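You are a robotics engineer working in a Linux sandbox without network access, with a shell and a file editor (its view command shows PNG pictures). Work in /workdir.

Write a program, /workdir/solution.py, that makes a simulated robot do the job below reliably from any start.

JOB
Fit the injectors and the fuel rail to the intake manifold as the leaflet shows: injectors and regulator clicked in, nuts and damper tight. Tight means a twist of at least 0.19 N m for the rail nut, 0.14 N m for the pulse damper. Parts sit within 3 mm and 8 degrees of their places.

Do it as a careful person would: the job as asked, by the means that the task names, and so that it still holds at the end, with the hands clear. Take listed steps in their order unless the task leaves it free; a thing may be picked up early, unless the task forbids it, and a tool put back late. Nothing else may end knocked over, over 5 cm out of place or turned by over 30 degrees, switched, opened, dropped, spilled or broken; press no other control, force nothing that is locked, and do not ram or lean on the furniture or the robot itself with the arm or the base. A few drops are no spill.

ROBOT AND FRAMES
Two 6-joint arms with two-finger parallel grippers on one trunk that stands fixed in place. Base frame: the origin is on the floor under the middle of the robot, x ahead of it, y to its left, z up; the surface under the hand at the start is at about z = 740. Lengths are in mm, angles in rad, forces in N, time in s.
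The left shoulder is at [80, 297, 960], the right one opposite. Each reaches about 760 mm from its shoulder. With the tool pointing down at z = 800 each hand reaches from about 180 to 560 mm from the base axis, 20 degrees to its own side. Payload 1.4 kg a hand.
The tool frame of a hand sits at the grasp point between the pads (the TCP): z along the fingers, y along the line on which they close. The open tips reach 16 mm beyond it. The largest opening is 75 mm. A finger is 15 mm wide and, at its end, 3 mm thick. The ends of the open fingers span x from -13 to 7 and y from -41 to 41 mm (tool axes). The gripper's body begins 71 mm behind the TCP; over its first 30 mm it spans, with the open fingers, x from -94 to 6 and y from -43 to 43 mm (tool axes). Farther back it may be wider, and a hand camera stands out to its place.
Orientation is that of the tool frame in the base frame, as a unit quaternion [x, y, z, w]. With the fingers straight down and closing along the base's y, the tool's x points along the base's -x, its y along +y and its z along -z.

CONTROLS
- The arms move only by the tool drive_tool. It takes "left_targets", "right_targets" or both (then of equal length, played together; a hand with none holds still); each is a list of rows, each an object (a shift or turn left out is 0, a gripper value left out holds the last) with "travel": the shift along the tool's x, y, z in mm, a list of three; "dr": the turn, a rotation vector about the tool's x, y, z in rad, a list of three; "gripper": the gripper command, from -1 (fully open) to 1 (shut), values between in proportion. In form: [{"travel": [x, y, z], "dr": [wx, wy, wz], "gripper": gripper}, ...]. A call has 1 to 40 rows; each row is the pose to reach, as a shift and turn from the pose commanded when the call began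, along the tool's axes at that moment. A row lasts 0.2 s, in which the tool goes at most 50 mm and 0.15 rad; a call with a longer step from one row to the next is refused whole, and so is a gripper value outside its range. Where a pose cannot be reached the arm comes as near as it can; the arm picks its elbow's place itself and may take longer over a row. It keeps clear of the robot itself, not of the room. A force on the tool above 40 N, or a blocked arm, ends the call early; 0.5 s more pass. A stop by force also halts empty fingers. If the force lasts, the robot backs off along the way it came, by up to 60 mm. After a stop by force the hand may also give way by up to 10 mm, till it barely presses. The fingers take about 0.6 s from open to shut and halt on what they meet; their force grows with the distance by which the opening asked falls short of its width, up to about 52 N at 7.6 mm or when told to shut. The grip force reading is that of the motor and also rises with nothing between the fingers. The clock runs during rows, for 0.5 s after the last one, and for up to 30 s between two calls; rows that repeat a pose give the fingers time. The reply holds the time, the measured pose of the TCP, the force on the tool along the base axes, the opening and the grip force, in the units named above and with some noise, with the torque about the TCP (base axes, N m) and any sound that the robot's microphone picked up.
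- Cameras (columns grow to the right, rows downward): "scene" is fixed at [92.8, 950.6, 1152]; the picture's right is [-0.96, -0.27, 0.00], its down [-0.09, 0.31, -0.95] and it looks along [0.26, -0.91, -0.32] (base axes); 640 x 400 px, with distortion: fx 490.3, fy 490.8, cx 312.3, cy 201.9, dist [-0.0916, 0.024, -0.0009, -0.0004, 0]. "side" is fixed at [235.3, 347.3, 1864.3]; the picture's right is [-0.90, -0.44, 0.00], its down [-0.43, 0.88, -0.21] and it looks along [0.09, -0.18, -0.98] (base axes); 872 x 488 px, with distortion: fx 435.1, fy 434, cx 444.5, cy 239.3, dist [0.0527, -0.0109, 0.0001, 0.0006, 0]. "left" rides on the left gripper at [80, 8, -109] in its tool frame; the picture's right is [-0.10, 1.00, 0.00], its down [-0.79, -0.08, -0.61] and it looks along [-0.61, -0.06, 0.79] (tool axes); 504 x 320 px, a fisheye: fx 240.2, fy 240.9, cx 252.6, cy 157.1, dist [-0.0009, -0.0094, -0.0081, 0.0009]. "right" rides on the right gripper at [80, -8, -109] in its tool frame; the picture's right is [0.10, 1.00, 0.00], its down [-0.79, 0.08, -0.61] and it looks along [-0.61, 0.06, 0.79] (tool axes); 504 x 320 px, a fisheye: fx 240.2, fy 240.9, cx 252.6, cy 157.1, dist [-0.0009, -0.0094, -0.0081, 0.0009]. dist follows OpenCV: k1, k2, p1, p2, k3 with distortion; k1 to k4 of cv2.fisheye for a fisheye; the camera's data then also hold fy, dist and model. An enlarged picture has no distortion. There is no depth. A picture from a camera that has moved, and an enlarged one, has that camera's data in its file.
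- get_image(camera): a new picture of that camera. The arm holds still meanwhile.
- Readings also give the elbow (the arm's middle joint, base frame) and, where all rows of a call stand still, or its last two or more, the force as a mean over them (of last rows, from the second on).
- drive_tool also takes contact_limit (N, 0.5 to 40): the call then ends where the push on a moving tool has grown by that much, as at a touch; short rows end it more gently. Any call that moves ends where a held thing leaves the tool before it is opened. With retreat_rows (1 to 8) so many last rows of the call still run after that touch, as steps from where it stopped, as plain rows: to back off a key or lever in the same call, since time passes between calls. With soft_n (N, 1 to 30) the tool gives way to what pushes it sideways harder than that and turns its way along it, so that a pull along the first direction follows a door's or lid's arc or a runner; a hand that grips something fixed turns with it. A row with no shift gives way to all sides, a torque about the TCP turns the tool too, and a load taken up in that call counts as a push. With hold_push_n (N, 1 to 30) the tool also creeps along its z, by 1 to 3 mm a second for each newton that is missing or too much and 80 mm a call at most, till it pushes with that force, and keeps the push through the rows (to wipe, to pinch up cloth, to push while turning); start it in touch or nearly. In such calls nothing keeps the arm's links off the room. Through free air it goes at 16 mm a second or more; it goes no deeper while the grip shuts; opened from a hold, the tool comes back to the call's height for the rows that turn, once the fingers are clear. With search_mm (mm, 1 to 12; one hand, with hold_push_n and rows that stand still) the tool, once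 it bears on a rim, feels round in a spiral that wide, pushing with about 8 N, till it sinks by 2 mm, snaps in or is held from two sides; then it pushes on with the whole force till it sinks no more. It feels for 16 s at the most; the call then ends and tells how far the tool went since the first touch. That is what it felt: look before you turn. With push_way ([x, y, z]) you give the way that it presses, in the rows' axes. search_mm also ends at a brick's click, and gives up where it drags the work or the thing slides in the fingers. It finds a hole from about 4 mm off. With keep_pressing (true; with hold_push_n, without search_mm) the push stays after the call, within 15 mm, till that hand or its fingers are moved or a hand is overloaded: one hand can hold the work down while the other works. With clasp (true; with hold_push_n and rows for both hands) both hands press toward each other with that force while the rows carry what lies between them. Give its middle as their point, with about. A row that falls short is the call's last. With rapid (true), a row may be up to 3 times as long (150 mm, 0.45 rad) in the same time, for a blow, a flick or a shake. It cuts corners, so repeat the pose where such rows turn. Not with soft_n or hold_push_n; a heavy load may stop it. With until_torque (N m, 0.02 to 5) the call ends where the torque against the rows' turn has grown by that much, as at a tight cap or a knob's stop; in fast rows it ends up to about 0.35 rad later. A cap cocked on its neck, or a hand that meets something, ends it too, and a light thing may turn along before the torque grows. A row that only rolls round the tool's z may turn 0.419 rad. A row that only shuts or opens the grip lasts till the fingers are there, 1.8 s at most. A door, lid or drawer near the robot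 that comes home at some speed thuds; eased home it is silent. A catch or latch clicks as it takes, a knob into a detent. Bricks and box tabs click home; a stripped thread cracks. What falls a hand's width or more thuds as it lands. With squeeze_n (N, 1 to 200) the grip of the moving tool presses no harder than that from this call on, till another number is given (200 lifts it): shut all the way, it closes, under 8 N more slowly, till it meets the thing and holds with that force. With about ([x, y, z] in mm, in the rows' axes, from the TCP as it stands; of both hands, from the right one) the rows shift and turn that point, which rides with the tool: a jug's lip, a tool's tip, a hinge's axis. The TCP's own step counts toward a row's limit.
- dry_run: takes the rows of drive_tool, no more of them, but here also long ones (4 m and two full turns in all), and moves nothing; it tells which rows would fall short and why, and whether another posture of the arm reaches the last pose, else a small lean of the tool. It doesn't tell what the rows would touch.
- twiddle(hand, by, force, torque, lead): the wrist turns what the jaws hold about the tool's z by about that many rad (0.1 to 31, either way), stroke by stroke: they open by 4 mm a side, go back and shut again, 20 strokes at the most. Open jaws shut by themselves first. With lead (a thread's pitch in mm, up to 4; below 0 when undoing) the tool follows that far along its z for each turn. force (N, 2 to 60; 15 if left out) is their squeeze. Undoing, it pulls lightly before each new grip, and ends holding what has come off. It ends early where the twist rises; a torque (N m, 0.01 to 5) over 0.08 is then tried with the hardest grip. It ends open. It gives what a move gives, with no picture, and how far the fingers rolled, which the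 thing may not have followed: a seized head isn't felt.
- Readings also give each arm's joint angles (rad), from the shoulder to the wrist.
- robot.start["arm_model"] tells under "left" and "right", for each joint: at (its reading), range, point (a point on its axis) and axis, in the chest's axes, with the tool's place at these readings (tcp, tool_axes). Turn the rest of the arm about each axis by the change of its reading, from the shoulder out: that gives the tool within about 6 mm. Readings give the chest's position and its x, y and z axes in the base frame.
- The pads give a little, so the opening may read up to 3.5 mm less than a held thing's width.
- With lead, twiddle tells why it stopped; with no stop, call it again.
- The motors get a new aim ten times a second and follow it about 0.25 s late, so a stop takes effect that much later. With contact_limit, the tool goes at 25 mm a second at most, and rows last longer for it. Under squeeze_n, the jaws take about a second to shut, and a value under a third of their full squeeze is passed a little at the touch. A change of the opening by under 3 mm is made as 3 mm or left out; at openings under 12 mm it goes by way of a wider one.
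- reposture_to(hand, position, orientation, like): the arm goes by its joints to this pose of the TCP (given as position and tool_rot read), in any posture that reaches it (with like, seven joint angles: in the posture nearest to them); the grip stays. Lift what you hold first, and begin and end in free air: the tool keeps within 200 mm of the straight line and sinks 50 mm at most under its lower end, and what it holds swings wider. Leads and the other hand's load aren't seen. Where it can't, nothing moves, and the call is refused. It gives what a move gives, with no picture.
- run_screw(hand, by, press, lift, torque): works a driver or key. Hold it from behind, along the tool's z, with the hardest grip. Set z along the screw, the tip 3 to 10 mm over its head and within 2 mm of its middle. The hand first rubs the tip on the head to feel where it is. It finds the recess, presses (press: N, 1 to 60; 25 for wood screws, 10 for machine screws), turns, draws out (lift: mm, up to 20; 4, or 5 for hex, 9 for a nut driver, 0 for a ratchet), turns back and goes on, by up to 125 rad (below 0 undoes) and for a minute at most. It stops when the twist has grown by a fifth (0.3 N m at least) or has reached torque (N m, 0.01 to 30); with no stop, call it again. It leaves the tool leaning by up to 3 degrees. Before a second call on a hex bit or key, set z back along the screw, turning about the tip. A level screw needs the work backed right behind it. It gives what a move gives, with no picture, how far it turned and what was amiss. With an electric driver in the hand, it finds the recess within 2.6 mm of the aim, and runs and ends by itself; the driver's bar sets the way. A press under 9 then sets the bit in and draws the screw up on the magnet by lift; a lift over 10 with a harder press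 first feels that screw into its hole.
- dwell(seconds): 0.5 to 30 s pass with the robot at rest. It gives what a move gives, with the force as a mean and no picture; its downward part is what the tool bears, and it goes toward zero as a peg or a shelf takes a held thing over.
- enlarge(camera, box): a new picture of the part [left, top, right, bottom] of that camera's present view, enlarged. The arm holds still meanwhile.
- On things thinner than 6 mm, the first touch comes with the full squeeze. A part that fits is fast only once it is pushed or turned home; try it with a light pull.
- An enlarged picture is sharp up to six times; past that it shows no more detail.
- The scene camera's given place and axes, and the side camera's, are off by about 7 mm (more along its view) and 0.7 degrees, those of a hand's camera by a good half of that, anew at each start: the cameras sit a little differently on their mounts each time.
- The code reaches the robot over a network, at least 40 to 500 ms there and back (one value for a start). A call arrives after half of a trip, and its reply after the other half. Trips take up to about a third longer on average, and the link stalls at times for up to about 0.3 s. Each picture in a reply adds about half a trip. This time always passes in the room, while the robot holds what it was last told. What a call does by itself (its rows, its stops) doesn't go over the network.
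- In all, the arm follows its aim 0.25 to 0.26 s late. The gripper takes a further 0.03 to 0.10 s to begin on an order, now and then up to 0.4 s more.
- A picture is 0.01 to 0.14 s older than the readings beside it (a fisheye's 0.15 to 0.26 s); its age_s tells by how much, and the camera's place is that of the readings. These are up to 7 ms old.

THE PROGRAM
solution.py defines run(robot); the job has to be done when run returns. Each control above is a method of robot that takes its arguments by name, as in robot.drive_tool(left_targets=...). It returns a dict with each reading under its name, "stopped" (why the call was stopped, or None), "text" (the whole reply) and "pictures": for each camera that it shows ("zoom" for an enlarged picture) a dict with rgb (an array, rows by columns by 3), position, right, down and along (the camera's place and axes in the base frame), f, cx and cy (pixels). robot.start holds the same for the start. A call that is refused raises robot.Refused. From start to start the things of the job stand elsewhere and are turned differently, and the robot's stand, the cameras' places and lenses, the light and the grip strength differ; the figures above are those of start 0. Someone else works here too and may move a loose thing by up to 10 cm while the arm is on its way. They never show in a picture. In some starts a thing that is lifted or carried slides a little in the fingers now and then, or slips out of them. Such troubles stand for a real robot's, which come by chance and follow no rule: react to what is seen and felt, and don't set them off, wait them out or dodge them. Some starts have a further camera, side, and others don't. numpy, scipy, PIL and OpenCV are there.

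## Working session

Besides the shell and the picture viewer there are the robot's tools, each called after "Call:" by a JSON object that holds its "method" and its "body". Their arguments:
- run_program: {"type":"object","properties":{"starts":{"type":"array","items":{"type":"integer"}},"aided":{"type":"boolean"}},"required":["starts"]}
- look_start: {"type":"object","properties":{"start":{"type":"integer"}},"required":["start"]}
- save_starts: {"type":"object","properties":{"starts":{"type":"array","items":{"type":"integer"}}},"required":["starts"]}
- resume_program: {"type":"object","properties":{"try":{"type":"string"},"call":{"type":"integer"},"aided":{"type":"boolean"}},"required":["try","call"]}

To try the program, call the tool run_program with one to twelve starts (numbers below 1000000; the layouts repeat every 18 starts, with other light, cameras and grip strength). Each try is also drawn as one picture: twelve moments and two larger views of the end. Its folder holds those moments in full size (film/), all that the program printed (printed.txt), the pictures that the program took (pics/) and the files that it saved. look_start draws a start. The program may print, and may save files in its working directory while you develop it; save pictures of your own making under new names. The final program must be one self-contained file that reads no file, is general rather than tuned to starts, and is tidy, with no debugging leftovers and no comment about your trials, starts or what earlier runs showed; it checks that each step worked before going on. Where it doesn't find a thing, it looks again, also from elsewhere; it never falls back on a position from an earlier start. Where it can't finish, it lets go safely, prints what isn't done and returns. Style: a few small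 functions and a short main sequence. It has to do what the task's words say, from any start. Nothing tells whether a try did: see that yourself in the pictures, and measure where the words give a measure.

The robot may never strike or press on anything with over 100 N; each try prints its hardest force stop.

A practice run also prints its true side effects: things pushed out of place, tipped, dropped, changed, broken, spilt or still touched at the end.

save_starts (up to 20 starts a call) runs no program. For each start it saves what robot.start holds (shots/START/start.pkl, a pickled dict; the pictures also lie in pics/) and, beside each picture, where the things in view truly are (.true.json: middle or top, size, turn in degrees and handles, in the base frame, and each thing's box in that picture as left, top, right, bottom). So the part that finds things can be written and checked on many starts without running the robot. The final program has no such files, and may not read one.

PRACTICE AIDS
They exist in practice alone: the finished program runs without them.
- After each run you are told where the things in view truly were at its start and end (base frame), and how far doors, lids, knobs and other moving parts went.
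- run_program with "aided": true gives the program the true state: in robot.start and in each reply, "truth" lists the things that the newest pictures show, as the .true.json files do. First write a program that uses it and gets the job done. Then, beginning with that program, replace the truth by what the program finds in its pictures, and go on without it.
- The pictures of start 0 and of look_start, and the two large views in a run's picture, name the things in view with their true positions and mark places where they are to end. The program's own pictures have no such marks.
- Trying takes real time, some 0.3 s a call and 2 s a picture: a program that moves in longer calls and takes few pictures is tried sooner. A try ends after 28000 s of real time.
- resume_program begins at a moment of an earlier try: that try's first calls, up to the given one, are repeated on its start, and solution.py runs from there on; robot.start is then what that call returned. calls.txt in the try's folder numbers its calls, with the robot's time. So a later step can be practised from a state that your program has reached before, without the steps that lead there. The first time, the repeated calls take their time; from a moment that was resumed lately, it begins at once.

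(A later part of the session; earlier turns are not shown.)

```bash
cd /workdir; cat src/k_screw.py src/l_job.py src/m_main.py
```

```text
# ---------------------------------------------------------------- screwing

LEAD, SIXTH = 1.25 / (2 * np.pi), np.pi / 3
ON_THREAD = [0.3, 0.3, 0.5, 0.02, 0.02, 0.1]


def best_strokes(arm, thing):
    """How well the arm can turn a thing on its thread, in which grasp, and the yaws at which a stroke begins and ends."""
    tools, yaws = grasps(thing.kind)[0], -np.arange(36) * SIXTH / 4
    leans = np.arccos(-tools[:, 2, 2])
    tools = shifted(tools, np.outer(6 * np.sin(leans) + 5.5 * np.cos(leans) - 5.5, Z))
    q = arm.angles(pose(thing.at[:3, 3] - 6 * Z, turns(Z, yaws))[:, None] @ tools)
    ease, best = leeway(q), (-np.inf,)
    ease[ease > 0.07] *= room_for(arm, q[ease > 0.07], arm.gap, obstacles(arm, thing, False)) > -4
    for steps in (12, 8, 4):
        runs = np.lib.stride_tricks.sliding_window_view(ease, steps + 1, axis=0).min(-1)
        merit = np.where(runs > 0.07, np.minimum(runs, 0.25) - leans ** 2 + 0.05 * steps, -np.inf)
        first, grasp = np.unravel_index(merit.argmax(), merit.shape)
        best = max(best, (merit.max(), tools[grasp], yaws[first], yaws[first + steps]), key=lambda way: way[0])
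    return best


def swing(arm, thing, grasp, by, pace, sink=0.0, **options):
    """Turns the hand clockwise round a thing's upright axis; tells whether it was stopped."""
    yaw, shares = yaw_of(arm.at @ inverse(grasp)), np.linspace(0, 1, int(abs(by) / pace) + 2)[1:]
    places = pose(thing.at[:3, 3] - np.outer(shares, Z * sink), turns(Z, yaw - by * shares))
    return arm.drive(arm.angles(places @ grasp), **options)


def tighten(arm, thing, torque, room):
    """Turns on in small steps, by some room at most, till the twist is a torque. Returns the greatest twist."""
    gap, twists = arm.gap, [0]
    while len(twists) < room / 0.03 and max(twists) < torque and arm.gap < gap + 1:
        arm.drive(arm.angles(turned(arm.at, -Z * 0.03, thing.at[:3, 3])[None].repeat(3, 0)))
        twists.append(arm.moment[2])
    return max(twists)


def screw_down(bench, thing, torque):
    """Screws a thing that has caught its thread down, stroke by stroke, till it is tight. Returns the arm."""
    (merit, *stroke), arm = max(((best_strokes(arm, thing), arm) for arm in bench.arms), key=lambda way: way[0][0])
    if merit == -np.inf:
        raise Trouble(f"there is no room to turn the {thing.kind.name}")
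    (grasp, first, last), width = stroke, thing.kind.stations[0][1]
    seat, idle, unseen_turn = thing.seat, [0.05], np.inf
    park(arm.other)
    for count in range(60):
        start = first - (first - yaw_of(thing.at) + 0.1) % SIXTH + 0.1 if thing.kind is NUT else first
        arm.jaws(width + SLACK)
        if count:
            swing(arm, thing, grasp, -2 - wrap(start - yaw_of(arm.at @ inverse(grasp)) - 2), 0.25, rapid=True)
        else:
            move(arm, upright(thing.at[:3, 3], start) @ grasp @ pose(-Z * 20))
        if unseen_turn > 12:
            height = thing.at[2, 3]
            unseen_turn = 0 if measure(pictures(arm, [thing.middle], 70), thing, ON_THREAD) > 0.38 else 10
            thing.rest = upright([*seat[:2, 3], height], start)
        arm.slide(upright(thing.at[:3, 3], start) @ grasp, 0.5)
        arm.jaws(0)
        pace = 0.09 if thing.at[2, 3] - seat[2, 3] < 1.2 else 0.14
        stopped = swing(arm, thing, grasp, start - last, pace, 0.8, until_torque=0.6 * torque)
        left = wrap(yaw_of(arm.at @ inverse(grasp)) - last - 2) + 2
        needed = np.median(idle) + torque + 0.05
        tight = stopped and tighten(arm, thing, needed + 0.09, min(left + 0.1, 0.7)) > needed
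        gone, unseen_turn = start - last - left, unseen_turn + start - last - left
        thing.rest = upright([*seat[:2, 3], max(thing.at[2, 3] - LEAD * gone, seat[2, 3])], yaw_of(arm.at @ inverse(grasp)))
        if tight:
            let_go(arm, width)
            thing.seat = upright(seat[:3, 3], yaw_of(thing.at))
            return arm
        idle += [] if stopped else [arm.moment[2]]
    raise Trouble(f"the {thing.kind.name} does not come tight")


# ---------------------------------------------------------------- the job

class Step:
    """A step of the leaflet: a kind of part and its seats on the manifold or the rail.

    The part enters its seat at a height over it, must be within some mm there and goes in to a depth, under a push.
    Then it may have to be pressed till it clicks, or be screwed down a length of thread to a torque.
    """

    def __init__(self, kind, host, seats, entry, within, depth=2.5, push=0.0, clicks=False, thread=0.0, torque=0.0):
        self.kind, self.host, self.seats, self.entry, self.within, self.depth = kind, host, seats, entry, within, depth
        self.push, self.clicks, self.thread, self.torque = push, clicks, thread, torque
        self.lead = 0.8 * within * (kind is not RAIL)

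    def open_seats(self, bench):
        host = bench.all(self.host)[0].at
        seats = pose(apply(host, self.seats[:, :3, 3]), self.seats[:, :3, :3])
        taken = [thing.at[:2, 3] for thing in bench.all(self.kind) if thing.fitted]
        return seats[[all(norm(seat[:2, 3] - place) > 10 for place in taken) for seat in seats]]


STEPS = [Step(SEAL, MANIFOLD, pose(PORTS + Z * PORT_FLOOR), 4.5, 0.6, push=4),
         Step(INJECTOR, MANIFOLD, pose(PORTS + Z * 36), 19.5, 1.0, push=6, clicks=True),
         Step(SPACER, MANIFOLD, pose(STUDS + Z * BOSS_TOP), 51, 0.8, push=4),
         Step(RAIL, MANIFOLD, pose([Z * RAIL_SEAT]), 17.5, 0.8, 10.5),
         Step(NUT, MANIFOLD, pose(STUDS + Z * 137.8), 10.2, 0.6, 8.4, thread=7.4, torque=0.19),
         Step(REGULATOR, RAIL, upright([SOCKET + Z * 36.2], -np.pi / 2), 8.8, 0.7, push=9, clicks=True),
         Step(DAMPER, RAIL, pose([NIPPLE + Z * 37.8]), 9.2, 0.6, 7.4, thread=4.2, torque=0.14)]


def enter(arm, step, seat, host):
    """Lowers the held part into its seat, or starts it on its thread. Returns the seat as it has been measured.

    A soft wrist gives way under a push and lets the part slide from under it, so the part starts on the wrist's side.
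    """
    thing, tried = arm.load, []
    wrist = apply(seat @ inverse(thing.hold), -TCP - 35 * Z) - seat[:3, 3]
    inward = wrist * [1, 1, 0] / max(norm(wrist[:2]), 0.4 * wrist[2])
    for along, across in ((1, 0), (2, 0), (1, 1), (1, -1), (0, 0)):
        aside = step.lead * (along * inward + across * np.cross(Z, unit(inward)))
        seat = line_up(arm, seat, step.entry, step.within, host, aside, tried)
        if lower(arm, step, seat) and (not step.thread or start_thread(arm)):
            return seat
        arm.push(1)
        arm.jaws(0, thing.kind.squeeze)
        arm.slide(shifted(arm.at, Z * (step.entry + 10 - rise(thing, seat))), 0.4)
    raise Trouble(f"the {step.kind.name} does not go into its seat")


def lower(arm, step, seat):
    """Pushes the held part down, and harder only once it is in; tells whether it has gone all the way.

    The rail goes on in a soft grip, as a firm one would lever the injectors out of their clicks.
    """
    thing, force = arm.load, 3 if step.kind is RAIL else 4
    if step.kind is RAIL:
        arm.jaws(0, 5)
    arm.push(force, (rise(thing, seat) - step.depth + 3) / force + 1)
    for _ in range(3 if step.push else 0):
        before = rise(thing, seat)
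        if before > step.depth and slide_of(thing, seat) > 2.5:
            break
        arm.press(feet(thing.kind, thing.at).mean(0), step.push)
        arm.push(3, max(rise(thing, seat), 3) / 3)
        if not step.depth < rise(thing, seat) < before - 1.5:
            break
    return rise(thing, seat) < step.depth and slide_of(thing, seat) < 9


def start_thread(arm):
    """Turns the held part by a sixth under a light push; tells whether it then holds against a light pull."""
    thing = arm.load
    swing(arm, thing, inverse(upright(thing.at[:3, 3], yaw_of(thing.at))) @ arm.at, SIXTH, 0.1,
          hold_push_n=4, push_way=(-arm.at[2, :3]).tolist())
    height = thing.at[2, 3]
    arm.push(-3, 3)
    return thing.at[2, 3] - height < 9


def click_in(arm):
    for force in (23, 30, 33):
        if not arm.clicked():
            arm.press(arm.load.at[:3, 3], force)
    if not arm.clicked():
        raise Trouble(f"the {arm.load.kind.name} does not click in")


def rise(thing, seat):
    return (feet(thing.kind, thing.at) - feet(thing.kind, seat))[:, 2].mean()


def slide_of(thing, seat):
    return norm((feet(thing.kind, thing.at) - feet(thing.kind, seat)).mean(0)[:2])


def is_seated(arm, thing):
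    """Looks with both hands' cameras whether a part that the arm has let go sits in its seat."""
    thing.rest, tried = thing.seat, []
    marks, size = marks_on(thing, thing.seat)
    for attempt in range(3):
        slack = (0.1 + 0.1 * attempt) * min(1, 30 / thing.shape.reach)
        eyes = watch(arm.other if attempt == 1 else arm, marks.mean(0), thing, tried)
        views = [view for one in eyes for view in pictures(one, marks, size)]
        if measure(views, thing, [2, 2, 3, slack, slack, slack / 2], 0.6) > 0.38:
            off = feet(thing.kind, thing.at) - feet(thing.kind, thing.seat)
            return norm(off, axis=1).max() < 2.6 and angle(thing.at[:3, 2], thing.seat[:3, 2]) < 0.1
    raise Lost(thing)


def press_flat(arm, thing, over):
    """From a pose over it, presses with both fingertips on a ring that sits askew, a little toward its high side."""
    park(arm.other)
    move(arm, over)
    up = thing.at[:3, 2] * np.sign(thing.at[2, 2])
    point = thing.middle + up * thing.shape.middle[2] - 3 * unit(up * [1, 1, 0])
    tips = apply(arm.at, [[-5, 0, 15.5], [7, 0, 15.5]])
    lowest = tips[0] + (tips[1] - tips[0]) * np.clip(0.5 + (tips[0, 2] - tips[1, 2]) / 3, 0, 1)
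    arm.jaws(13)
    arm.slide(shifted(arm.at, point + 4 * Z - lowest), 0.5, 0.8)
    arm.push(3, 2)
    arm.press(point, 9)
    arm.push(1)
    arm.slide(arm.at @ pose(-Z * BACK), 0.6)
    arm.jaws(40)


def insert(bench, step):
    """Fetches a part, puts it into its seat or onto its thread, and lets go. Returns the arm and the part."""
    loose = [thing for thing in bench.all(step.kind) if not thing.fitted]
    seats = shifted(step.open_seats(bench), Z * step.thread)
    arm, seat = fetch(bench, loose, seats, step.entry - step.thread, SIXTH * bool(step.thread))
    thing = arm.load
    note_pops(bench)
    thing.seat = enter(arm, step, shifted(seat, -Z * step.thread), bench.all(step.host)[0])
    thing.sunk, thing.caught = step.entry, bool(step.thread)
    if step.clicks:
        click_in(arm)
    ease_off(arm)
    let_go(arm, arm.width, upright(thing.seat[:3, 3] + Z * step.thread, yaw_of(thing.at)) if step.thread else None)
    return arm, thing


def fit_part(bench, step):
    """Fits one part and checks that it sits."""
    begun = [(None, thing) for thing in bench.all(step.kind) if thing.caught and not thing.fitted]
    arm, thing = begun[0] if begun else insert(bench, step)
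    if step.thread:
        arm = screw_down(bench, thing, step.torque)
    over = arm.at
    for _ in range(3):
        thing.fitted = is_seated(arm, thing) or step.clicks
        if thing.fitted or step.kind is not SEAL or slide_of(thing, thing.seat) > 5:
            break
        press_flat(arm, thing, over)
    if not thing.fitted:
        raise Trouble(f"the {step.kind.name} does not sit in its place")
    if step.kind is INJECTOR:
        thing.rest = upright(thing.seat[:3, 3], yaw_of(thing.at))


def note_pops(bench):
    """A pop tells that the part nearest to the hand has come out of its click: it has to be fitted again."""
    covered = any(rail.fitted for rail in bench.all(RAIL))
    for arm in bench.arms:
        clicked = [thing for thing in bench.all(REGULATOR if covered else INJECTOR) if thing.sunk]
        for (sound, place), (following, _) in itertools.pairwise(arm.sounds + [(None, None)]):
            if sound == "pop" and following != "snap" and clicked:
                nearest = min(clicked, key=lambda thing: norm(thing.middle - place))
                nearest.fitted &= bool(norm(nearest.middle - place) > 120)
        arm.sounds.clear()


def put_away(bench, arm):
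    """Lays what the hand holds on a free part of the table."""
    thing = arm.load
    places = apply(bench.manifold.at, grid(range(-160, 100, 30), range(-420, 421, 30), [0]))
    turnings = pose(rot=turns(Z, np.arange(12) * np.pi / 6) @ thing.at[:3, :3])
    turnings[:, :3, 3] = -apply(turnings, [thing.shape.middle])[:, 0]
    turnings[:, 2, 3] += 12 - apply(turnings, thing.kind.skin)[..., 2].min(1)
    poses = (pose(places)[:, None] @ turnings).reshape(-1, 4, 4)
    tools = poses @ inverse(thing.hold)
    cost = effort(arm, thing, tools, round(arm.gap), LIFT) + np.abs(poses[:, 1, 3]) / 200
    room = clearance(apply(poses[cost < NEVER], thing.kind.skin), 0.0, obstacles(arm, other=False), 40, -np.inf)
    cost[cost < NEVER] += np.where(room > 3, 60 / np.maximum(room, 3), NEVER)
    if cost.min() == NEVER:
        raise Trouble(f"there is no room to lay the {thing.kind.name} down")
    park(arm.other)
    move(arm, tools[cost.argmin()])
    arm.push(3, 6)
    ease_off(arm)
    let_go(arm, arm.gap)


def recover(bench, trouble):
    """Frees the hands after a trouble. A thing that is lost is forgotten, but for where it was seen last."""
    lost = trouble.thing if isinstance(trouble, Lost) else None
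    for arm in sorted(bench.arms, key=lambda arm: bool(arm.load)):
        arm.rest()
        if arm.load and arm.gap < 3:
            lost, arm.load.rest, arm.load.arm, arm.load = arm.load, arm.load.at, None, None
        if norm(arm.at[:3, 3] - home(arm)[:3, 3]) > 30:
            arm.mishaps.append(arm.at)
            with contextlib.suppress(Trouble):
                lift(arm) if arm.load and arm.load.arm is arm else let_go(arm, arm.gap - SLACK * (not arm.shut))
    if lost and lost.arm:
        put_away(bench, lost.arm)
    if lost in bench.things and not lost.fitted and not lost.caught:
        bench.things.remove(lost)
        bench.last_seen[lost.kind] = lost.middle


def steps_left(bench):
    note_pops(bench)
    return [step for step in STEPS if sum(thing.fitted for thing in bench.all(step.kind)) < len(step.seats)]


def carry_out(bench, step):
    """Fits the next part of a step, once the hands are free for it and all such parts are known."""
    for arm in bench.arms:
        if arm.load and arm.load.kind is not step.kind:
            put_away(bench, arm)
    if step.kind in bench.last_seen or all(thing.fitted for thing in bench.all(step.kind)):
        look_for(bench, step.kind, bench.last_seen.pop(step.kind, None))
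    fit_part(bench, step)


def work(bench):
    """Goes through the steps, and goes on after a trouble till there are too many of them in a row."""
    troubles = []
    for _ in range(60):
        try:
            if troubles:
                recover(bench, troubles[-1])
            if not steps_left(bench):
                return
            carry_out(bench, steps_left(bench)[0])
            troubles.clear()
        except Trouble as trouble:
            print(f"Trouble: {trouble}.")
            troubles.append(trouble)
            if len(troubles) > 8:
                return


def clear_hands(bench):
    for arm in bench.arms:
        with contextlib.suppress(Trouble, arm.robot.Refused):
            if arm.load:
                put_away(bench, arm)
            park(arm)


def run(robot):
    bench = Bench(robot)
    try:
        survey(bench)
        work(bench)
    except (Trouble, robot.Refused) as trouble:
        print(f"Stopped: {trouble}.")
    clear_hands(bench)
    left = ", ".join(step.kind.name for step in steps_left(bench))
    print(f"Not done: {left}." if left else "All parts are fitted.")
```

```bash
cd /workdir; cat src/d_arm.py src/e_routes.py
```

```text
# ---------------------------------------------------------------- arms

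LINKS, BEND, TCP = np.array([264.0, 252.2, 73.7]), 0.2404, np.array([43.0, 0, 167.0])
LOW = np.array([-2.5, -1.536, 0.035, -1.536, -1.536, -2.059])
HIGH = np.array([2.5, 2.059, 3.054, 1.536, 1.536, 2.059])
# An arm's lasting errors (its shoulder's pose, its joints' zeros, its hand's pose), and those that change as it moves.
ERRORS = np.r_[[12] * 3, [0.02] * 3, [0.015] * 3, [0.06] * 3, [1.5] * 3, [0.007] * 3]
WANDER = np.r_[[1.3] * 3, [0.005] * 3]
STIFFNESS, FLEX = np.array([300e3, 370e3, 370e3, 11e3, 11e3, 11e3]), 0.22


class Trouble(Exception):
    """A step has not worked out."""


class Lost(Trouble):
    """A thing has to be laid down, if it is held, and looked for anew."""

    def __init__(self, thing, why="is not where it was"):
        super().__init__(f"the {thing.kind.name} {why}")
        self.thing = thing


def chain(q):
    """The joints' places and the tool's pose, from the shoulder's axis, at the joint angles q."""
    yaw, slopes = turns(Z, q[..., 0]), np.cumsum(q[..., 1:4], -1) - [0, BEND, 0]
    steps = np.stack([np.sin(slopes), 0 * slopes, np.cos(slopes)], -1) * LINKS[:, None]
    points = (np.cumsum(steps, -2) + 20 * X) @ np.swapaxes(yaw, -1, -2)
    rot = yaw @ turns(Y, slopes[..., 2]) @ turns(X, q[..., 4]) @ turns(Z, q[..., 5])
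    return points, pose(points[..., 2, :] + rot @ TCP, rot)


def joint_angles(tool):
    """The angles that bring the tool there; the arm is straight where that is too far."""
    wrist = tool[..., :3, 3] - tool[..., :3, :3] @ TCP
    yaw = np.arctan2(wrist[..., 1], wrist[..., 0])
    rot = turns(Z, -yaw) @ tool[..., :3, :3]
    slope = wrap(np.arctan2(rot[..., 0, 2], rot[..., 2, 2]) - 2.3) + 2.3
    out = np.hypot(wrist[..., 0], wrist[..., 1]) - 20 - LINKS[2] * np.sin(slope)
    up = wrist[..., 2] - LINKS[2] * np.cos(slope)
    elbow = np.arccos(np.clip((out ** 2 + up ** 2 - LINKS[0] ** 2 - LINKS[1] ** 2) / (2 * LINKS[0] * LINKS[1]), -1, 1))
    shoulder = np.arctan2(out, up) - np.arctan2(LINKS[1] * np.sin(elbow), LINKS[0] + LINKS[1] * np.cos(elbow))
    return np.stack([yaw, shoulder, elbow + BEND, slope - shoulder - elbow - BEND,
                     np.arcsin(np.clip(-rot[..., 1, 2], -1, 1)), np.arctan2(rot[..., 1, 0], rot[..., 1, 1])], -1)


def leeway(q):
    """How far the joints are from their stops, and the arm from being straight."""
    straight = (q[..., 2] - BEND - 0.15) / 2
    return np.minimum(np.minimum(np.minimum(q - LOW, HIGH - q).min(-1), straight), 1.3 - np.abs(q[..., 4]))


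class Arm:
    """An arm with its camera. It learns how its true pose differs from the readings."""

    def __init__(self, robot, side, things):
        self.robot, self.side, self.things, self.sign = robot, side, things, 1 if side == "left" else -1
        self.shoulder = pose([60, 300 * self.sign, 960])
        self.error, self.doubt, self.wander = np.zeros(len(ERRORS)), np.diag(ERRORS ** 2), np.zeros(6)
        self.other, self.load, self.grey, self.mishaps = None, None, np.zeros(3), []
        self.shut, self.sounds = False, []
        self.note(robot.start)
        self.whole = View(robot.start["pictures"][side])
        self.mount = self.given_mount = inverse(self.read) @ self.whole.given

    def note(self, reply):
        self.reply, self.gap = reply, reply[self.side + "_finger_gap"]
        self.force, self.moment = (np.array(reply[self.side + key]) for key in ("_force", "_moment"))
        self.set_read(pose(reply[self.side + "_position"], Rotation.from_quat(reply[self.side + "_tool_rot"]).as_matrix()))
        self.sounds += [(sound, self.at[:3, 3]) for line in re.findall("heard:.*", reply["text"])
                        for sound in re.findall("snap|pop", line)]
        return reply

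    def set_read(self, read):
        self.read, self.q = read, joint_angles(inverse(self.shoulder) @ read)
        self.at = self.tool(self.q)

    def base(self):
        return nudged(self.shoulder, self.error[:6])

    def tool(self, q, error=None):
        """The tool's true pose where the joints read q."""
        e = self.error if error is None else error
        return nudged(nudged(self.shoulder, e[:6]) @ chain(q + e[6:12])[1], e[12:] + self.wander)

    def angles(self, tools):
        """What the joints read where the tool truly has these poses."""
        hand = nudged(np.eye(4), self.error[12:] + self.wander)
        return joint_angles(inverse(self.base()) @ tools @ inverse(hand)) - self.error[6:12]

    def slope(self):
        """How the camera's pose changes with each error."""
        here = self.at @ self.mount
        return np.array([difference(here, self.tool(self.q, self.error + e) @ self.mount) / e.sum()
                         for e in np.diag(ERRORS * 1e-3)]).T

    def root(self):
        """The camera's pose is off by this matrix times standard numbers."""
        slope = self.slope()
        return 1.5 * np.linalg.cholesky(slope @ self.doubt @ slope.T + np.diag(WANDER ** 2))

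    def learn(self, camera, doubt):
        """Takes in a measured pose of the camera. What the lasting errors leave open holds only nearby."""
        before, noise, self.wander = self.error, doubt + np.diag(WANDER ** 2), np.zeros(6)
        for _ in range(3):
            self.at = self.tool(self.q)
            slope = self.slope()
            gain = self.doubt @ slope.T @ np.linalg.inv(slope @ self.doubt @ slope.T + noise)
            self.error = before + gain @ (difference(self.at @ self.mount, camera) + slope @ (self.error - before))
        self.doubt = self.doubt - gain @ slope @ self.doubt + np.diag((0.005 * ERRORS) ** 2)
        for _ in range(2):
            self.wander = self.wander + difference(self.tool(self.q), camera @ inverse(self.mount))
        self.at = self.tool(self.q)

    def forget(self, q):
        """Lets the error that holds only nearby fade for a move to the angles q."""
        self.wander = self.wander * np.exp(-(norm(q - self.q) / 0.7) ** 2)
        self.at = self.tool(self.q)

    def drive(self, path, **options):
        """Plays the joint angles of a path as rows; tells whether the call was stopped."""
        steps = difference(self.read, self.shoulder @ chain(np.asarray(path))[1])
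        rows = [dict(travel=step[:3].tolist(), dr=step[3:].tolist()) for step in steps]
        try:
            return self.note(self.robot.drive_tool(**{self.side + "_targets": rows}, **options))["stopped"]
        except self.robot.Refused as refusal:
            raise Trouble(f"a move of the {self.side} arm was refused: {refusal}") from None

    def follow(self, path, pace=1.0):
        """Goes through a dense path of joint angles in free air."""
        reads = self.shoulder @ chain(path)[1]
        steps = difference(reads[:-1], reads[1:])
        rows = np.r_[0, np.cumsum(np.maximum(norm(steps[:, :3], axis=1) / 38, norm(steps[:, 3:], axis=1) / 0.115))] / pace
        marks = np.linspace(0, max(rows[-1] - 0.2, 0), int(rows[-1]) + 2)[1:]
        marks = np.r_[marks, rows[-1]] if rows[-1] > 0.4 else rows[-1:]
        path = np.transpose([np.interp(marks, rows, column) for column in path.T])
        for chunk in np.array_split(path, len(path) // 20 + 1):
            before = norm(self.force)
            if self.drive(chunk) or norm(self.force) > max(before, 24):
                raise Trouble(f"the {self.side} arm was stopped on its way")
            if "out of reach" in self.reply["text"] and norm(self.at[:3, 3] - self.tool(chunk[-1])[:3, 3]) > 15:
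                raise Trouble(f"the {self.side} arm falls short")

    def line(self, target):
        step = difference(self.at, target)
        return self.angles(np.array([nudged(self.at, step * s) for s in np.linspace(0, 1, 12)]))

    def slide(self, target, pace=1.0, within=None):
        """Goes straight to a pose, then corrects till it is within so many mm, or gives way if it touches something."""
        self.follow(self.line(target), pace)
        if within:
            self.settle(target, within)

    def settle(self, target, within):
        for _ in range(4):
            miss = difference(self.at, target)
            if norm(self.force) > 12:
                return self.follow(self.line(shifted(self.at, unit(self.force) * 2)))
            if norm(miss[:3]) < within and norm(miss[3:]) < within / 60:
                return
            self.follow(self.line(target))

    def push(self, force, seconds=1.0):
        """Creeps straight down, or up for a force under zero, by about a mm a second for each newton that is missing."""
        rows, way = [{}] * int(np.clip(seconds * 5, 2, 40)), -np.sign(force) * self.at[2, :3]
        self.note(self.robot.drive_tool(**{self.side + "_targets": rows}, hold_push_n=abs(force), push_way=way.tolist()))

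    def press(self, point, force):
        """Presses straight down at a point for a moment.

        Each soft joint is aimed as far beyond its place as it gives way under that force.
        """
        local = apply(inverse(self.at), point)
        levers = np.array([apply(self.tool(self.q + e), local)[2] - point[2] for e in np.eye(6) * 1e-4]) * 1e4
        beyond = self.angles(shifted(self.at, -Z * FLEX * force)) - self.q - force * levers / STIFFNESS
        self.drive(self.q + np.outer(np.interp(range(1, 18), [0, 8, 12, 17], [0, 1, 1, 0]), beyond))

    def clicked(self):
        """Whether the last that was heard is the snap of a part going in."""
        return bool(self.sounds) and self.sounds[-1][0] == "snap"

    def jaws(self, gap, squeeze=200):
        rows, self.shut = [dict(gripper=float(np.clip(1 - gap / 37.5, -1, 1)))], not gap
        self.note(self.robot.drive_tool(**{self.side + "_targets": rows}, squeeze_n=squeeze))

    def rest(self, seconds=0.5):
        self.note(self.robot.dwell(seconds=seconds))

    def picture(self, point=None, size=None):
        """The camera's whole picture, or the enlarged part that is size mm wide at a point."""
        if point is None:
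            view = self.whole = View(self.robot.get_image(camera=self.side)["pictures"][self.side])
        else:
            local = apply(inverse(self.at @ self.mount), point)
            half = np.clip(self.whole.focal[0] * size / 2 / norm(local), 42, 150)
            middle = np.clip(self.whole.pixels(local), half, self.whole.size - half)
            box = np.r_[middle - half, middle + half].round().astype(int).tolist()
            view = View(self.robot.enlarge(camera=self.side, box=box)["pictures"]["zoom"])
        self.set_read(view.given @ inverse(self.given_mount))
        view.at, view.arm = self.at @ self.mount, self
        view.hand = [(fingers(round(self.gap)), inverse(self.mount))]
        return view


# ---------------------------------------------------------------- keeping clear of things

def margin(points):
    """The room that the hand needs at points in its frame: the more, the farther from the fingertips."""
    return np.clip(0.06 * norm(points - PINCH, axis=-1) - 1, 0, 9)


@functools.lru_cache(maxsize=None)
def hand_skin():
    """Points on the shut hand, the room that each needs, and how each moves with the gap."""
    jaws = np.vstack([Shape(*fingers(0)[:2]).skin(6), Shape(*fingers(0)[2:6]).skin(15)])
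    points = np.vstack([jaws, Shape(fingers(0)[6], *HAND_BODY).skin(22)])
    return points, margin(points), np.sign(points) * Y / 2 * (np.arange(len(points)) < len(jaws))[:, None]


def hand_points(gap):
    points, needs, travel = hand_skin()
    return points + travel * gap, needs


def arm_solids(arm, q, gap):
    """The arm as a list of shapes with their poses; its links include the room that the robot keeps round them."""
    joints = np.vstack([[0, 0, -90], chain(q + arm.error[6:12])[0]])
    links = Shape(*[Tube(-45, norm(b - a) + 45, 70, at=frame(a, b - a, Y + 0.1)) for a, b in zip(joints, joints[1:])])
    return [(links, arm.base()), (HAND_BODY, arm.tool(q)), (fingers(round(gap)), arm.tool(q))]


def obstacles(arm, but=None, other=True):
    """What the arm must keep clear of, as shapes with their poses."""
    out = [(thing.shape, thing.at) for thing in arm.things if thing is not but and thing.arm is not arm]
    out.append((STAND, arm.base() @ inverse(arm.shoulder)))
    return out + (arm_solids(arm.other, arm.other.q, arm.other.gap) if other else [])


def clearance(points, needs, solids, limit=25.0, floor=TABLE):
    """For each set of points, the least room to spare; up to a limit."""
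    room = np.minimum((points[..., 2] - floor - needs).min(-1), limit)
    needs = np.broadcast_to(needs, points.shape[1])
    middle = points.mean(1)
    reach = (norm(points - middle[:, None], axis=-1) + needs).max(1)
    for shape, at in solids:
        back = inverse(at)
        outside = norm(np.maximum(np.abs(apply(back, middle) - shape.middle) - shape.high + shape.middle, 0), axis=1)
        near = np.flatnonzero((outside < reach + limit) & (room > -3))
        if len(near):
            local = apply(back, points[near].reshape(-1, 3))
            spare = np.maximum(shape.low - local, local - shape.high).max(1) - np.tile(needs, len(near))
            close = spare < np.repeat(room[near], len(needs))
            spare[close] = shape.distance(local[close], limit + needs.max()) - np.tile(needs, len(near))[close]
            room[near] = np.minimum(room[near], spare.reshape(len(near), -1).min(1))
    return room


def room_for(arm, q, gap, solids, load=None):
    """The clearance of the arm, and of what it holds, at each of many joint angles."""
    if len(q) > 400:
        return np.concatenate([room_for(arm, part, gap, solids, load) for part in np.array_split(q, len(q) // 200)])
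    joints, tools = chain(q + arm.error[6:12])
    tools = arm.base() @ tools @ nudged(np.eye(4), arm.error[12:] + arm.wander)
    hand, needs = hand_points(gap)
    if load:
        hand, needs = np.vstack([hand, apply(load.hold, load.kind.skin)]), np.r_[needs, np.zeros(len(load.kind.skin))]
    links = np.concatenate([joints[:, :1] + np.linspace(0, 1, 7)[:, None] * (joints[:, 1:2] - joints[:, :1]),
                            joints[:, 2:]], 1)
    tips = apply(inverse(tools), np.vstack([apply(at, shape.tips) for shape, at in solids] + [0 * Z]))
    spare = Shape(*fingers(round(gap)), *HAND_BODY).distance(tips.reshape(-1, 3), 38).reshape(len(q), -1) - TIP - margin(tips)
    return np.min([spare.min(1), clearance(apply(tools, hand), needs, solids),
                   clearance(apply(arm.base(), links), 42.0, solids)], 0)


def reachable(q):
    return np.clip(q, LOW + 0.08 + np.eye(6)[2] * 0.36, HIGH - 0.08)


def home(arm):
    return pose([270, 390 * arm.sign, 1010], turn(Z * 0.4 * arm.sign) @ DOWN @ turn(-Y * 0.1))


def detours(arm, target):
    """Lists of joint angles to pass on the way to a pose, the shortest first."""
    def raised(tool, lift):
        return reachable(arm.angles(shifted(tool, Z * lift)))

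    yield []
    for lift in (25, 60, 110, 180):
        level = max(arm.at[2, 3], target[2, 3]) + lift
        ends = [raised(tool, level - tool[2, 3]) for tool in (arm.at, target)]
        yield from (ends[:1], ends[1:], ends, [raised(arm.at, lift), raised(target, lift)])
    yield [raised(arm.at, 60), arm.angles(home(arm)), raised(target, 60)]
    chance = np.random.default_rng(0)
    for _ in range(60):
        backs = [raised(tool @ pose(-Z * chance.uniform(0, 60)), chance.uniform(0, 120)) for tool in (arm.at, target)]
        yield [backs[0], reachable((backs[0] + backs[1]) / 2 + chance.normal(0, 0.35, 6)), backs[1]]


def route(arm, target):
    """A dense path of joint angles to a pose that keeps clear of everything, if there is one."""
    solids, best = obstacles(arm), (-8, None)
    for stops in detours(arm, target):
        stops = [arm.q, *stops, arm.angles(target)]
        path = np.vstack([arm.q] + [np.linspace(a, b, int(norm(b - a) / 0.04) + 3)[1:] for a, b in zip(stops, stops[1:])])
        room = room_for(arm, path, arm.gap, solids, arm.load)
        gone = np.r_[0, np.cumsum(norm(np.diff(chain(path)[1][:, :3, 3], axis=0), axis=1))]
        wanted = np.minimum(np.minimum(room[0] + 0.15 * gone, room[-1] + 0.15 * (gone[-1] - gone)) - 2, 18)
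        best = max(best, ((room - wanted).min(), path), key=lambda pair: pair[0])
        if best[0] >= 0:
            break
    return best[1]


def move(arm, target):
    arm.forget(arm.angles(target))
    path = route(arm, target)
    if path is None:
        raise Trouble(f"the {arm.side} arm finds no free way")
    arm.follow(path)


def park(arm):
    if norm(arm.at[:3, 3] - home(arm)[:3, 3]) > 30:
        move(arm, home(arm))


def unseen(arm, points, eye, but=None):
    """Which of the points are hidden from the eye."""
    return np.any([shape.hides(apply(inverse(at), points), apply(inverse(at), eye))
                   for shape, at in obstacles(arm, but)], axis=0)


def vantages(arm, point, distance, slope, tried, but):
    """Poses from which the arm's camera sees the point well, and from another side than those tried."""
    yaw, fall, away = grid(np.arange(-2.2, 2.3, 0.2), np.arange(0.35, 1.6, 0.12), distance * np.array([1, 1.3, 1.7, 2.2])).T
    rays = np.c_[np.cos(fall) * np.cos(yaw), np.cos(fall) * np.sin(yaw), -np.sin(fall)]
    rots = turns(Z, yaw) @ DOWN @ turns(Y, fall - 1.26)
    eyes = point - rays * away[:, None]
    tools = pose(eyes - rots @ arm.mount[:3, 3], rots)
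    q = arm.angles(tools)
    cost = np.abs(fall - slope) + 2 * np.log(away / distance) + 0.2 * np.abs(q[:, 4:]).sum(1) + 0.1 * norm(q - arm.q, axis=1)
    for eye in tried:
        cost += 2 * (rays @ unit(point - eye)) ** 4
    order = np.array([i for i in np.argsort(cost) if leeway(q[i]) > 0.08][:300], int)
    if len(order):
        order = order[room_for(arm, q[order], arm.gap, obstacles(arm), arm.load) > 20][:60]
    hidden = [unseen(arm, point + grid([-8, 0, 8], [-8, 0, 8], [-4, 6]), eyes[i], but).mean() for i in order]
    return tools[order[np.argsort(cost[order] + 5 * np.array(hidden))]]


def go_and_see(arm, point, distance, slope, tried=(), but=None):
    """Takes the arm's camera to where it sees the point; tells whether it could."""
    for target in vantages(arm, point, distance, slope, tried, but)[:15:3]:
        if route(arm, target) is not None:
            move(arm, target)
            return True
    return False
```

```bash
cd /workdir; cat src/h_survey.py src/b_models.py
```

```text
# ---------------------------------------------------------------- the bench and what is on it

SEEN = 0.5
LARGE = {SEAL_BOARD: 0.4, FITTINGS_BOARD: 0.4, RAIL: 0.45, RAIL_REST: 0.5, LEAFLET: 0.4}
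PARTS = {SEAL: 4, INJECTOR: 4, SPACER: 2, NUT: 2, REGULATOR: 1, DAMPER: 1, RAIL: 1, DRIVER: 1}
PINS = {SEAL: (SEAL_BOARD, [(-85, 48), (-61, 16), (-85, -16), (-61, -48)]),
        SPACER: (FITTINGS_BOARD, [(-75, 45.5), (-75, -4.5)]), NUT: (FITTINGS_BOARD, [(-15, 45.5), (-15, -4.5)]),
        DAMPER: (FITTINGS_BOARD, [(-45, -47)]), DRIVER: (FITTINGS_BOARD, [(69.5, -42)])}
LEANING = {INJECTOR: [lying(10 + 35 * abs(slope) - 40 * slope, slope, roll)
                      for slope in (-0.7, -0.35, 0, 0.35, 0.7) for roll in np.arange(8) * np.pi / 4],
           REGULATOR: [lying(20 - 20 * slope, slope, roll) for slope in (-0.8, 0.3) for roll in np.arange(8) * np.pi / 4]}


class Bench:
    """The two arms and the things that are known."""

    def __init__(self, robot):
        self.manifold = Thing(MANIFOLD, pose([480, -10, TABLE]))
        self.things, self.last_seen = [self.manifold], {}
        self.arms = [Arm(robot, side, self.things) for side in ("left", "right")]
        self.arms[0].other, self.arms[1].other = self.arms[::-1]

    def all(self, kind):
        return [thing for thing in self.things if thing.kind is kind]

    def nearest_arms(self, point):
        return sorted(self.arms, key=lambda arm: norm(arm.shoulder[:3, 3] - point))


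@contextlib.contextmanager
def keeping_high(arm):
    """Keeps the arm over the height of whatever may lie on the table."""
    unknown = Thing(Kind("unknown", Box([200, -600, 0], [900, 900, 140])), pose(Z * TABLE))
    arm.things.append(unknown)
    try:
        yield unknown
    finally:
        arm.things.remove(unknown)


def view_from_above(arm, point, distance, slope, tried=()):
    with keeping_high(arm) as unknown:
        return go_and_see(arm, point, distance, slope, tried, unknown)


def first_look(arm, manifold, anchor):
    """Finds the manifold. The anchor arm says where it stands; the other learns where it is itself."""
    for out, across, tilt in ((370, 110, 0.15), (400, 180, 0.3), (330, 60, 0.1)):
        with keeping_high(arm):
            move(arm, pose([out, across * arm.sign, 1040], turn(-Z * 0.35 * arm.sign) @ DOWN @ turn(-Y * tilt)))
        arm.rest()
        view = arm.picture()
        sure, camera, doubt = first_sight(view, manifold, 150 if anchor else 70)
        if sure > SEEN:
            off = (apply(view.at @ inverse(camera), manifold.middle) - manifold.middle) * [anchor, anchor, 0]
            manifold.rest = shifted(manifold.rest, off)
            arm.doubt[:2, :2] += np.eye(2) * (30 if anchor else 10) ** 2
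            return arm.learn(shifted(camera, off), doubt)
    raise Trouble("the manifold is not to be seen")


def calibrate(arm, manifold, anchor):
    """Learns the arm's errors and its camera's grey from the manifold. Returns the pictures."""
    first_look(arm, manifold, anchor)
    point, views = apply(manifold.at, [20, 60 * arm.sign, 40]), []
    for slope in (0.8, 1.3, 0.6):
        if view_from_above(arm, point, 300, slope, [view.at[:3, 3] for view in views] + [arm.at[:3, 3]]):
            whole, *enlarged = pictures(arm, [point], 260)
            measure([whole, *enlarged])
            views.append(whole)
    casting = apply(manifold.at, np.r_[grid([-10, 10], range(-150, 150, 10), [37]), grid([100, 112], range(-150, 140, 10), [66])])
    arm.grey = np.median(np.vstack([sample(view.smooth, view.project(casting)[None])[0][in_sight(view, casting)]
                                    for view in views]), 0)
    if anchor:
        off = np.r_[-arm.error[:2], 0]
        arm.error[:2], manifold.rest = 0, shifted(manifold.rest, off)
        arm.set_read(arm.read)
        for view in views:
            view.at = shifted(view.at, off)
    return views


def sweep(arm, slope=1.3):
    """Wide pictures of the arm's half of the table."""
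    views = []
    for x, y in ((340, 120), (340, 380), (540, 430), (720, 400), (620, 200)):
        if view_from_above(arm, np.array([x, y * arm.sign, TABLE + 10]), 350, slope):
            arm.rest()
            views.append(arm.picture())
    return views


def survey(bench):
    """Calibrates the arms and finds the large things, then the small ones."""
    views = []
    for arm in bench.arms:
        with keeping_high(arm):
            park(arm)
        fit_mount(arm)
    for arm in bench.arms:
        views += calibrate(arm, bench.manifold, arm is bench.arms[0]) + sweep(arm)
        with keeping_high(arm):
            park(arm)
    for kind in LARGE:
        search(bench, kind, views)
    for kind in (DRIVER, SPACER, NUT, DAMPER, REGULATOR, SEAL, INJECTOR):
        search(bench, kind, views, on_pins(bench, kind))
    for kind, count in PARTS.items():
        if len(bench.all(kind)) < count:
            with contextlib.suppress(Trouble):
                look_for(bench, kind)


def on_pins(bench, kind):
    """The places on the boards that are meant for things of the kind."""
    board_kind, pins = PINS.get(kind, (None, []))
    return [apply(board.at, [way * x, way * y, BOARD_TOP + kind.paint[:, 2].mean()]) for board in bench.all(board_kind)
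            for way in np.sign(board.at[0, 0]) * np.array([1, -1]) for x, y in pins]


def likely_places(kind, views):
    """Where the colour of a kind shows, first where it does in most pictures."""
    seen = np.vstack([np.zeros((0, 3))] + [spots(view, kind) for view in views])
    for _ in range(8):
        if len(seen):
            near = norm(seen[:, None] - seen, axis=-1) < 25
            crowd = near[near.sum(1).argmax()]
            yield np.median(seen[crowd], 0)
            seen = seen[~crowd]


def grounded(bench, kind, at):
    """A thing that has been seen at a pose, raised a little if that has it sunk into the ground."""
    points = apply(at, kind.skin)
    return Thing(kind, shifted(at, Z * np.clip(ground(bench.things, points).min() - points[:, 2].min(), 0, 5)))


def search(bench, kind, views, places=()):
    """Finds things of the kind at some places or where wide pictures hint at them. Tells whether all are known."""
    if kind in LARGE:
        quality, at = find_leaflet(views, bench.manifold) if kind is LEAFLET else find_large(views, kind)
        bench.things += [grounded(bench, kind, at)] if quality > LARGE[kind] else []
        return bool(bench.all(kind))
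    for place in itertools.chain(places, likely_places(kind, views)):
        if all(thing.shape.distance(apply(inverse(thing.at), [place]))[0] > 6 for thing in bench.all(kind)):
            quality, at = inspect(bench, kind, place)
            if quality > SEEN and all(norm(apply(at, kind.shape.middle) - thing.middle) > 10 for thing in bench.all(kind)):
                bench.things.append(grounded(bench, kind, at))
        if len(bench.all(kind)) >= PARTS[kind]:
            return True
    return False


def look_for(bench, kind, near=None):
    """Looks for missing things of a kind: round a place, then all over the table, each time from other sides."""
    tried = []
    for slope in (1.3, 1.0, 0.8) if near is not None else ():
        for arm in bench.nearest_arms(near):
            park(arm.other)
            if view_from_above(arm, np.r_[near[:2], TABLE + 20], 300, slope, tried):
                views = pictures(arm, [np.r_[near[:2], TABLE + 20]], 300)
                tried.append(views[0].at[:3, 3])
                if search(bench, kind, views):
                    return
                break
    for slope, arm in itertools.product((1.0, 1.45, 0.7), bench.arms):
        park(arm.other)
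        if search(bench, kind, sweep(arm, slope), on_pins(bench, kind)):
            return
    raise Trouble(f"a {kind.name} is not to be found")


def close_view(bench, place, size, tried):
    """An enlarged picture of a place, from where an arm is if that will do, else from a new side."""
    around = place + grid([-15, 15], [-15, 15], [5])
    for arm in bench.nearest_arms(place):
        camera = arm.at @ arm.mount
        local = apply(inverse(camera), around)
        near = norm(local, axis=1).max() < 280 and (unit(local)[:, 2] > 0.85).all()
        if tried or not near or fingers(round(arm.gap)).hides(apply(arm.mount, local), arm.mount[:3, 3]).any():
            park(arm.other)
            if not go_and_see(arm, place, 200, 1.15, tried):
                continue
            arm.rest()
        return arm.picture(place, size)


def recognise(views, kind, place, before):
    """The best quality and pose of a thing of the kind near a place, given the best one so far."""
    best = identify(views, kind, scan(views[0], kind, place, kind.rests)[:3] + ([before] if before[0] else []))
    for spot in spots(views[0], kind, 3):
        if best[0] < SEEN and 6 < norm(spot - place) < 45:
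            best = identify(views, kind, scan(views[0], kind, spot, kind.rests)[:2], best)
    if kind in LEANING and len(views) > 1 and 0.25 < best[0] < 0.56:
        heading = np.arctan2(best[1][1, 2], best[1][0, 2])
        for yaw in (heading, heading + np.pi):
            guesses = scan(views[0], kind, apply(best[1], kind.paint).mean(0), LEANING[kind], (yaw - 0.45, yaw + 0.45))
            best = identify(views, kind, guesses[:3], best)
    return best


def inspect(bench, kind, place):
    """The best quality and pose of a thing of the kind at a place. What can lean is seen from two sides."""
    views, best = [], (0, None)
    while len(views) < 3:
        view = close_view(bench, place, 2 * kind.shape.reach + 60, [view.at[:3, 3] for view in views])
        if view is None:
            break
        views.insert(0, view)
        best = recognise(views, kind, place, best)
        if best[0] < 0.25 or best[0] > SEEN and (kind not in LEANING or len(views) > 1):
            break
        place = apply(best[1], kind.paint).mean(0)
    return best


# ---------------------------------------------------------------- the things, as solids

TABLE = 740.0
TO_X, TO_Y, DOWN = pose(rot=turn(Y * np.pi / 2)), pose(rot=turn(-X * np.pi / 2)), turn(Y * np.pi)
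PORTS = np.array([[0, y, 0] for y in (132.0, 44.0, -44.0, -132.0)])
STUDS = np.array([[26, y, 0] for y in (88.0, -88.0)])
SOCKET, NIPPLE = np.array([0, -161.0, 0]), np.array([0, 161.0, 0])
PORT_FLOOR, PORT_TOP, BOSS_TOP, RAIL_SEAT, STUD_TOP, BOARD_TOP = 42.5, 47.0, 97.0, 102.7, 148.0, 26.0
PINCH = np.array([1.0, 0, 10.0])


@functools.lru_cache(maxsize=None)
def fingers(gap):
    tip = [[7, 0, 15.5], [7, 2.75, 15.5], [9.6, 6.7, -16], [7, 0, -16], [-5, 0, 15.5], [-5, 2.75, 15.5],
           [-23.4, 0.2, -8], [-15, 5.7, -16]]
    blade = [[7, 0, -16], [9.6, 6.7, -16], [12.6, 19.7, -52], [7, 2.2, -52], [-23.4, 0.2, -8], [-41.6, 1.6, -28],
             [-50, 8, -52], [-50, 12, -52]]
    root = [[-41, 2, -29], [-41, 7, -30], [-93, 3, -51], [-93, 16, -52], [-93, 3, -63], [-93, 22, -63], [7, 3, -63],
            [10, 23, -63], [7, 3, -52], [10, 20, -52]]
    pieces = (tip, [(0, 1), (1, 2), (0, 4), (4, 6)]), (blade, [(1, 2), (4, 5)]), (root, [])
    return Shape(*[Hull((corners + Y * (gap / 2 + 0.2)) * [1, side, 1], edges)
                   for corners, edges in pieces for side in (1, -1)], Box([-95, -44, -88], [12, 44, -63], edges=""))


HAND_BODY = Shape(Tube(-195, -88, 29, at=pose([-43, 0, 0])), Box([-126, -29, -205], [-70, 29, -150]),
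                  Box([-20, -9, -124], [80, 9, -116]), Box([75, -19, -133], [101, 19, -107]))
STAND = Shape(Box([-70, -432, 700], [170, 432, 865]), Tube(865, 1900, 45, at=pose([0, 0, 0])))


class Kind:
    """What is known of a kind of thing.

    It is gripped across its spine's z at one of the stations (height, width), from one of so many sides.
    Twins are the turns that leave it as it is; rests are the poses in which it lies on a level.
    """

    def __init__(self, name, *solids, stations=(), sides=1, spine=np.eye(4), twins=(np.eye(4),), rests=(np.eye(4),),
                 squeeze=200):
        self.name, self.shape, self.squeeze = name, Shape(*solids), squeeze
        self.stations, self.sides, self.spine = stations, sides, spine
        self.twins, self.rests = np.array(twins), rests
        self.colour = next((solid.colour for solid in solids if solid.colour), None)
        self.unpainted = [Shape(solid) for solid in solids if not solid.colour]

    def paint(self):
        """Some points within the parts that have the kind's colour."""
        painted = Shape(*[solid for solid in self.shape if solid.colour])
        points = np.random.default_rng(0).uniform(painted.low, painted.high, (4000, 3))
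        return points[painted.distance(points) < 0][:50]

    def skin(self):
        return self.shape.skin(np.clip(self.shape.reach / 7, 4, 12))


def spun(count):
    return pose(rot=turns(Z, np.arange(count) * 2 * np.pi / count))


def either_way_up(height):
    return np.concatenate([spun(24), spun(24) @ pose(Z * height, DOWN)])


def lying(height, slope=0.0, roll=0.0):
    """The pose of a thing whose z points along x and rises by the slope."""
    return pose(Z * height, turn(Y * (np.pi / 2 - slope)) @ turn(Z * roll))


MANIFOLD = Kind(
    "manifold",
    Box([-40, -196, 0], [148, 196, 5], edges="xy"), Box([-39.5, -60.4, 5], [-23.7, 60.4, 5.3], edges="xy"),
    Box([-21, -169, 5], [21, 169, 37], edges=""), Tube(-182, 150, 30, at=pose([112, 0, 37.6]) @ TO_Y, edges=""),
    *[Tube(37, PORT_TOP, 16.5, bore=11.5, at=pose(p), edges="1") for p in PORTS],
    *[Tube(0, 95, 15, at=frame(p + Z * 21, [100, -0.12 * p[1], 15], Z), edges="") for p in PORTS],
    *[Tube(45, BOSS_TOP, 12.5, 10.5, at=pose(p), edges="1s") for p in STUDS],
    *[Tube(BOSS_TOP, STUD_TOP - 1, 3.9, at=pose(p), edges="s") for p in STUDS],
    *[Tube(STUD_TOP - 1, STUD_TOP, 3.9, 2.9, at=pose(p), edges="1") for p in STUDS],
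    *[Tube(5, 9.5, 5.5, at=pose([x, y, 0]), edges="1") for x in (-29, 137) for y in (-185, 185)])
SEAL_BOARD = Kind(
    "seal board", Box([-105, -65, 0], [105, 65, BOARD_TOP], colour="wood"),
    *[Tube(20, BOARD_TOP, 5.5, at=pose([x, y, 0]), edges="1") for x in (-10, 62) for y in (-32, 32)])
FITTINGS_BOARD = Kind(
    "fittings board", Box([-105, -75, 0], [105, 75, BOARD_TOP], colour="wood"),
    Tube(20, BOARD_TOP, 5.5, at=pose([70, 43, 0]), edges="1"))
RAIL_REST = Kind("rail rest", Box([-24, -110, 0], [24, 110, 8], colour="wood"),
                 *[Box([-20, y - 18, 8], [20, y + 18, 28], colour="wood") for y in (-88, 88)], twins=spun(2))
LEAFLET = Kind("leaflet", Box([0, -215, 0], [2, 215, 305], at=pose(rot=turn(Y * 0.45)), colour="white", edges="yz"))
DRIVER = Kind("nut driver", Tube(0, 30, 8, edges=""), Tube(30, 106, 14, colour="yellow", edges="1s"), twins=spun(24))
SEAL = Kind(
    "seal", Tube(0.8, 12.2, 11, bore=5.1, colour="orange"), Tube(0, 13, 10.2, bore=5.9, colour="orange", edges="01"),
    stations=[(13, 22), (10, 22)], twins=either_way_up(13), rests=[np.eye(4), lying(11)], squeeze=6)
SPACER = Kind(
    "spacer", Tube(0, 34, 9.3, bore=5.1, colour="black"),
    stations=[(27, 18.6), (19, 18.6)], twins=either_way_up(34), rests=[np.eye(4), lying(9.3)])
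NUT = Kind(
    "nut", Tube(0, 1.2, 8.5, colour="gold", edges="1"), hexagon(1.2, 10, 13, "gold"), Tube(9, 10, 4.15, edges="1"),
    stations=[(10.5, 13)], twins=spun(6), rests=[np.eye(4), pose(Z * 10, DOWN), lying(8.3, -0.22, np.pi / 6)])
DAMPER = Kind(
    "damper", Tube(0, 10, 10.5, edges=""), Tube(10, 11.7, 14.3, 15.7, edges=""), Tube(11.7, 23.3, 15.7),
    Tube(23.3, 25, 15.7, 14.3, edges=""), Tube(25, 28.3, 7.7, colour="dark", edges="0s"), Tube(28.3, 30, 7.7, 6.5, edges="1s"),
    stations=[(20, 31.4)], twins=spun(24), rests=[np.eye(4), pose(Z * 30, DOWN), lying(15.7)])
INJECTOR = Kind(
    "injector", Tube(0, 1.2, 3.3, 4.4, edges="0"), Tube(1.2, 19.7, 4.4, edges="s"), Tube(19.7, 34.2, 8.1, edges="0s"),
    Tube(34.2, 62.8, 10, colour="green"), Tube(62.8, 72.3, 5.2, edges="s"), Tube(72.3, 75.8, 5.5),
    Tube(75.8, 80, 5.2, 3.5, edges="1s"),
    Box([-5.6, -7.6, 0], [5.6, 7.6, 26.5], at=pose(Z * 43.3, turn(-Y * 1.14)), colour="green"),
    stations=[(27, 16.2), (40, 20), (56, 20), (74, 11)], sides=16,
    rests=[lying(10, 0, side * 1.47) for side in (1, -1)])
REGULATOR = Kind(
    "regulator", Tube(0, 1, 3.9, 4.9, edges="0"), Tube(1, 10.2, 4.9, colour="gold", edges="s"),
    Tube(10.2, 12.75, 12.8, 15.2, edges="01s"), Tube(12.75, 21.1, 15.2, colour="gold", edges="s"),
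    Tube(21.1, 25, 17.5, colour="gold"), Tube(25, 40.5, 14.2, colour="gold", edges="1s"),
    Tube(40.5, 43, 14.2, 11.4, edges="1s"), Tube(10, 32.5, 2.4, at=pose(Z * 36.4) @ TO_X, colour="gold", edges="1s"),
    stations=[(23, 35), (35, 28.4)], sides=16,
    rests=[lying(23, -0.23, roll) for roll in np.linspace(1.2, 2 * np.pi - 1.2, 9)] + [pose(Z * 43, DOWN)])
RAIL = Kind(
    "rail", Box([-9.7, -180, 15.8], [9.7, 180, 32.6], colour="red", edges="z"),
    Box([-8.5, -180, 14.6], [8.5, 180, 33.8], colour="red", edges="x"),
    *[Tube(-180, 180, 1.2, at=pose(p) @ TO_Y, colour="red", edges="s") for p in grid([-8.5, 8.5], [0], [15.8, 32.6])],
    *[Box(p + [-16.3, -13, 28.5], p + [13.2, 13, 33.8], colour="red") for p in STUDS],
    *[Tube(28.5, 33.8, 4.7, at=pose(p), edges="1") for p in STUDS],
    *[Tube(0, 14.6, 9.6, at=pose(p), colour="red", edges="0s") for p in PORTS],
    Tube(33.8, 45, 9.8, bore=5.5, at=pose(SOCKET), edges="1s"),
    Tube(33.8, 37.1, 9, at=pose(NIPPLE), edges="1s"), Tube(37.1, 47, 4.7, at=pose(NIPPLE), edges=""),
    stations=[(y, 20) for y in (0, -18, 18)], sides=4, spine=pose(Z * 24) @ TO_Y,
    rests=[pose(Z * 14), np.eye(4), pose(Z * 10, turn(-Y * np.pi / 2))])


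class Thing:
    """A thing in the room. While an arm holds it, hold is its pose in that tool's frame.

    Sunk is how far it must rise to be out of its seat, and caught tells that it is on its thread.
    """

    def __init__(self, kind, at):
        self.kind, self.shape, self.rest = kind, kind.shape, at
        self.arm, self.hold, self.seat = None, None, None
        self.sunk, self.caught, self.fitted = 0.0, False, False

    @property
    def at(self):
        return self.arm.at @ self.hold if self.arm else self.rest

    @property
    def middle(self):
        return apply(self.at, self.shape.middle)

    def put(self, at):
        """Takes note that the thing is seen at a pose."""
        if self.arm:
            self.arm.at = at @ inverse(self.hold)
        else:
            self.rest = at
```

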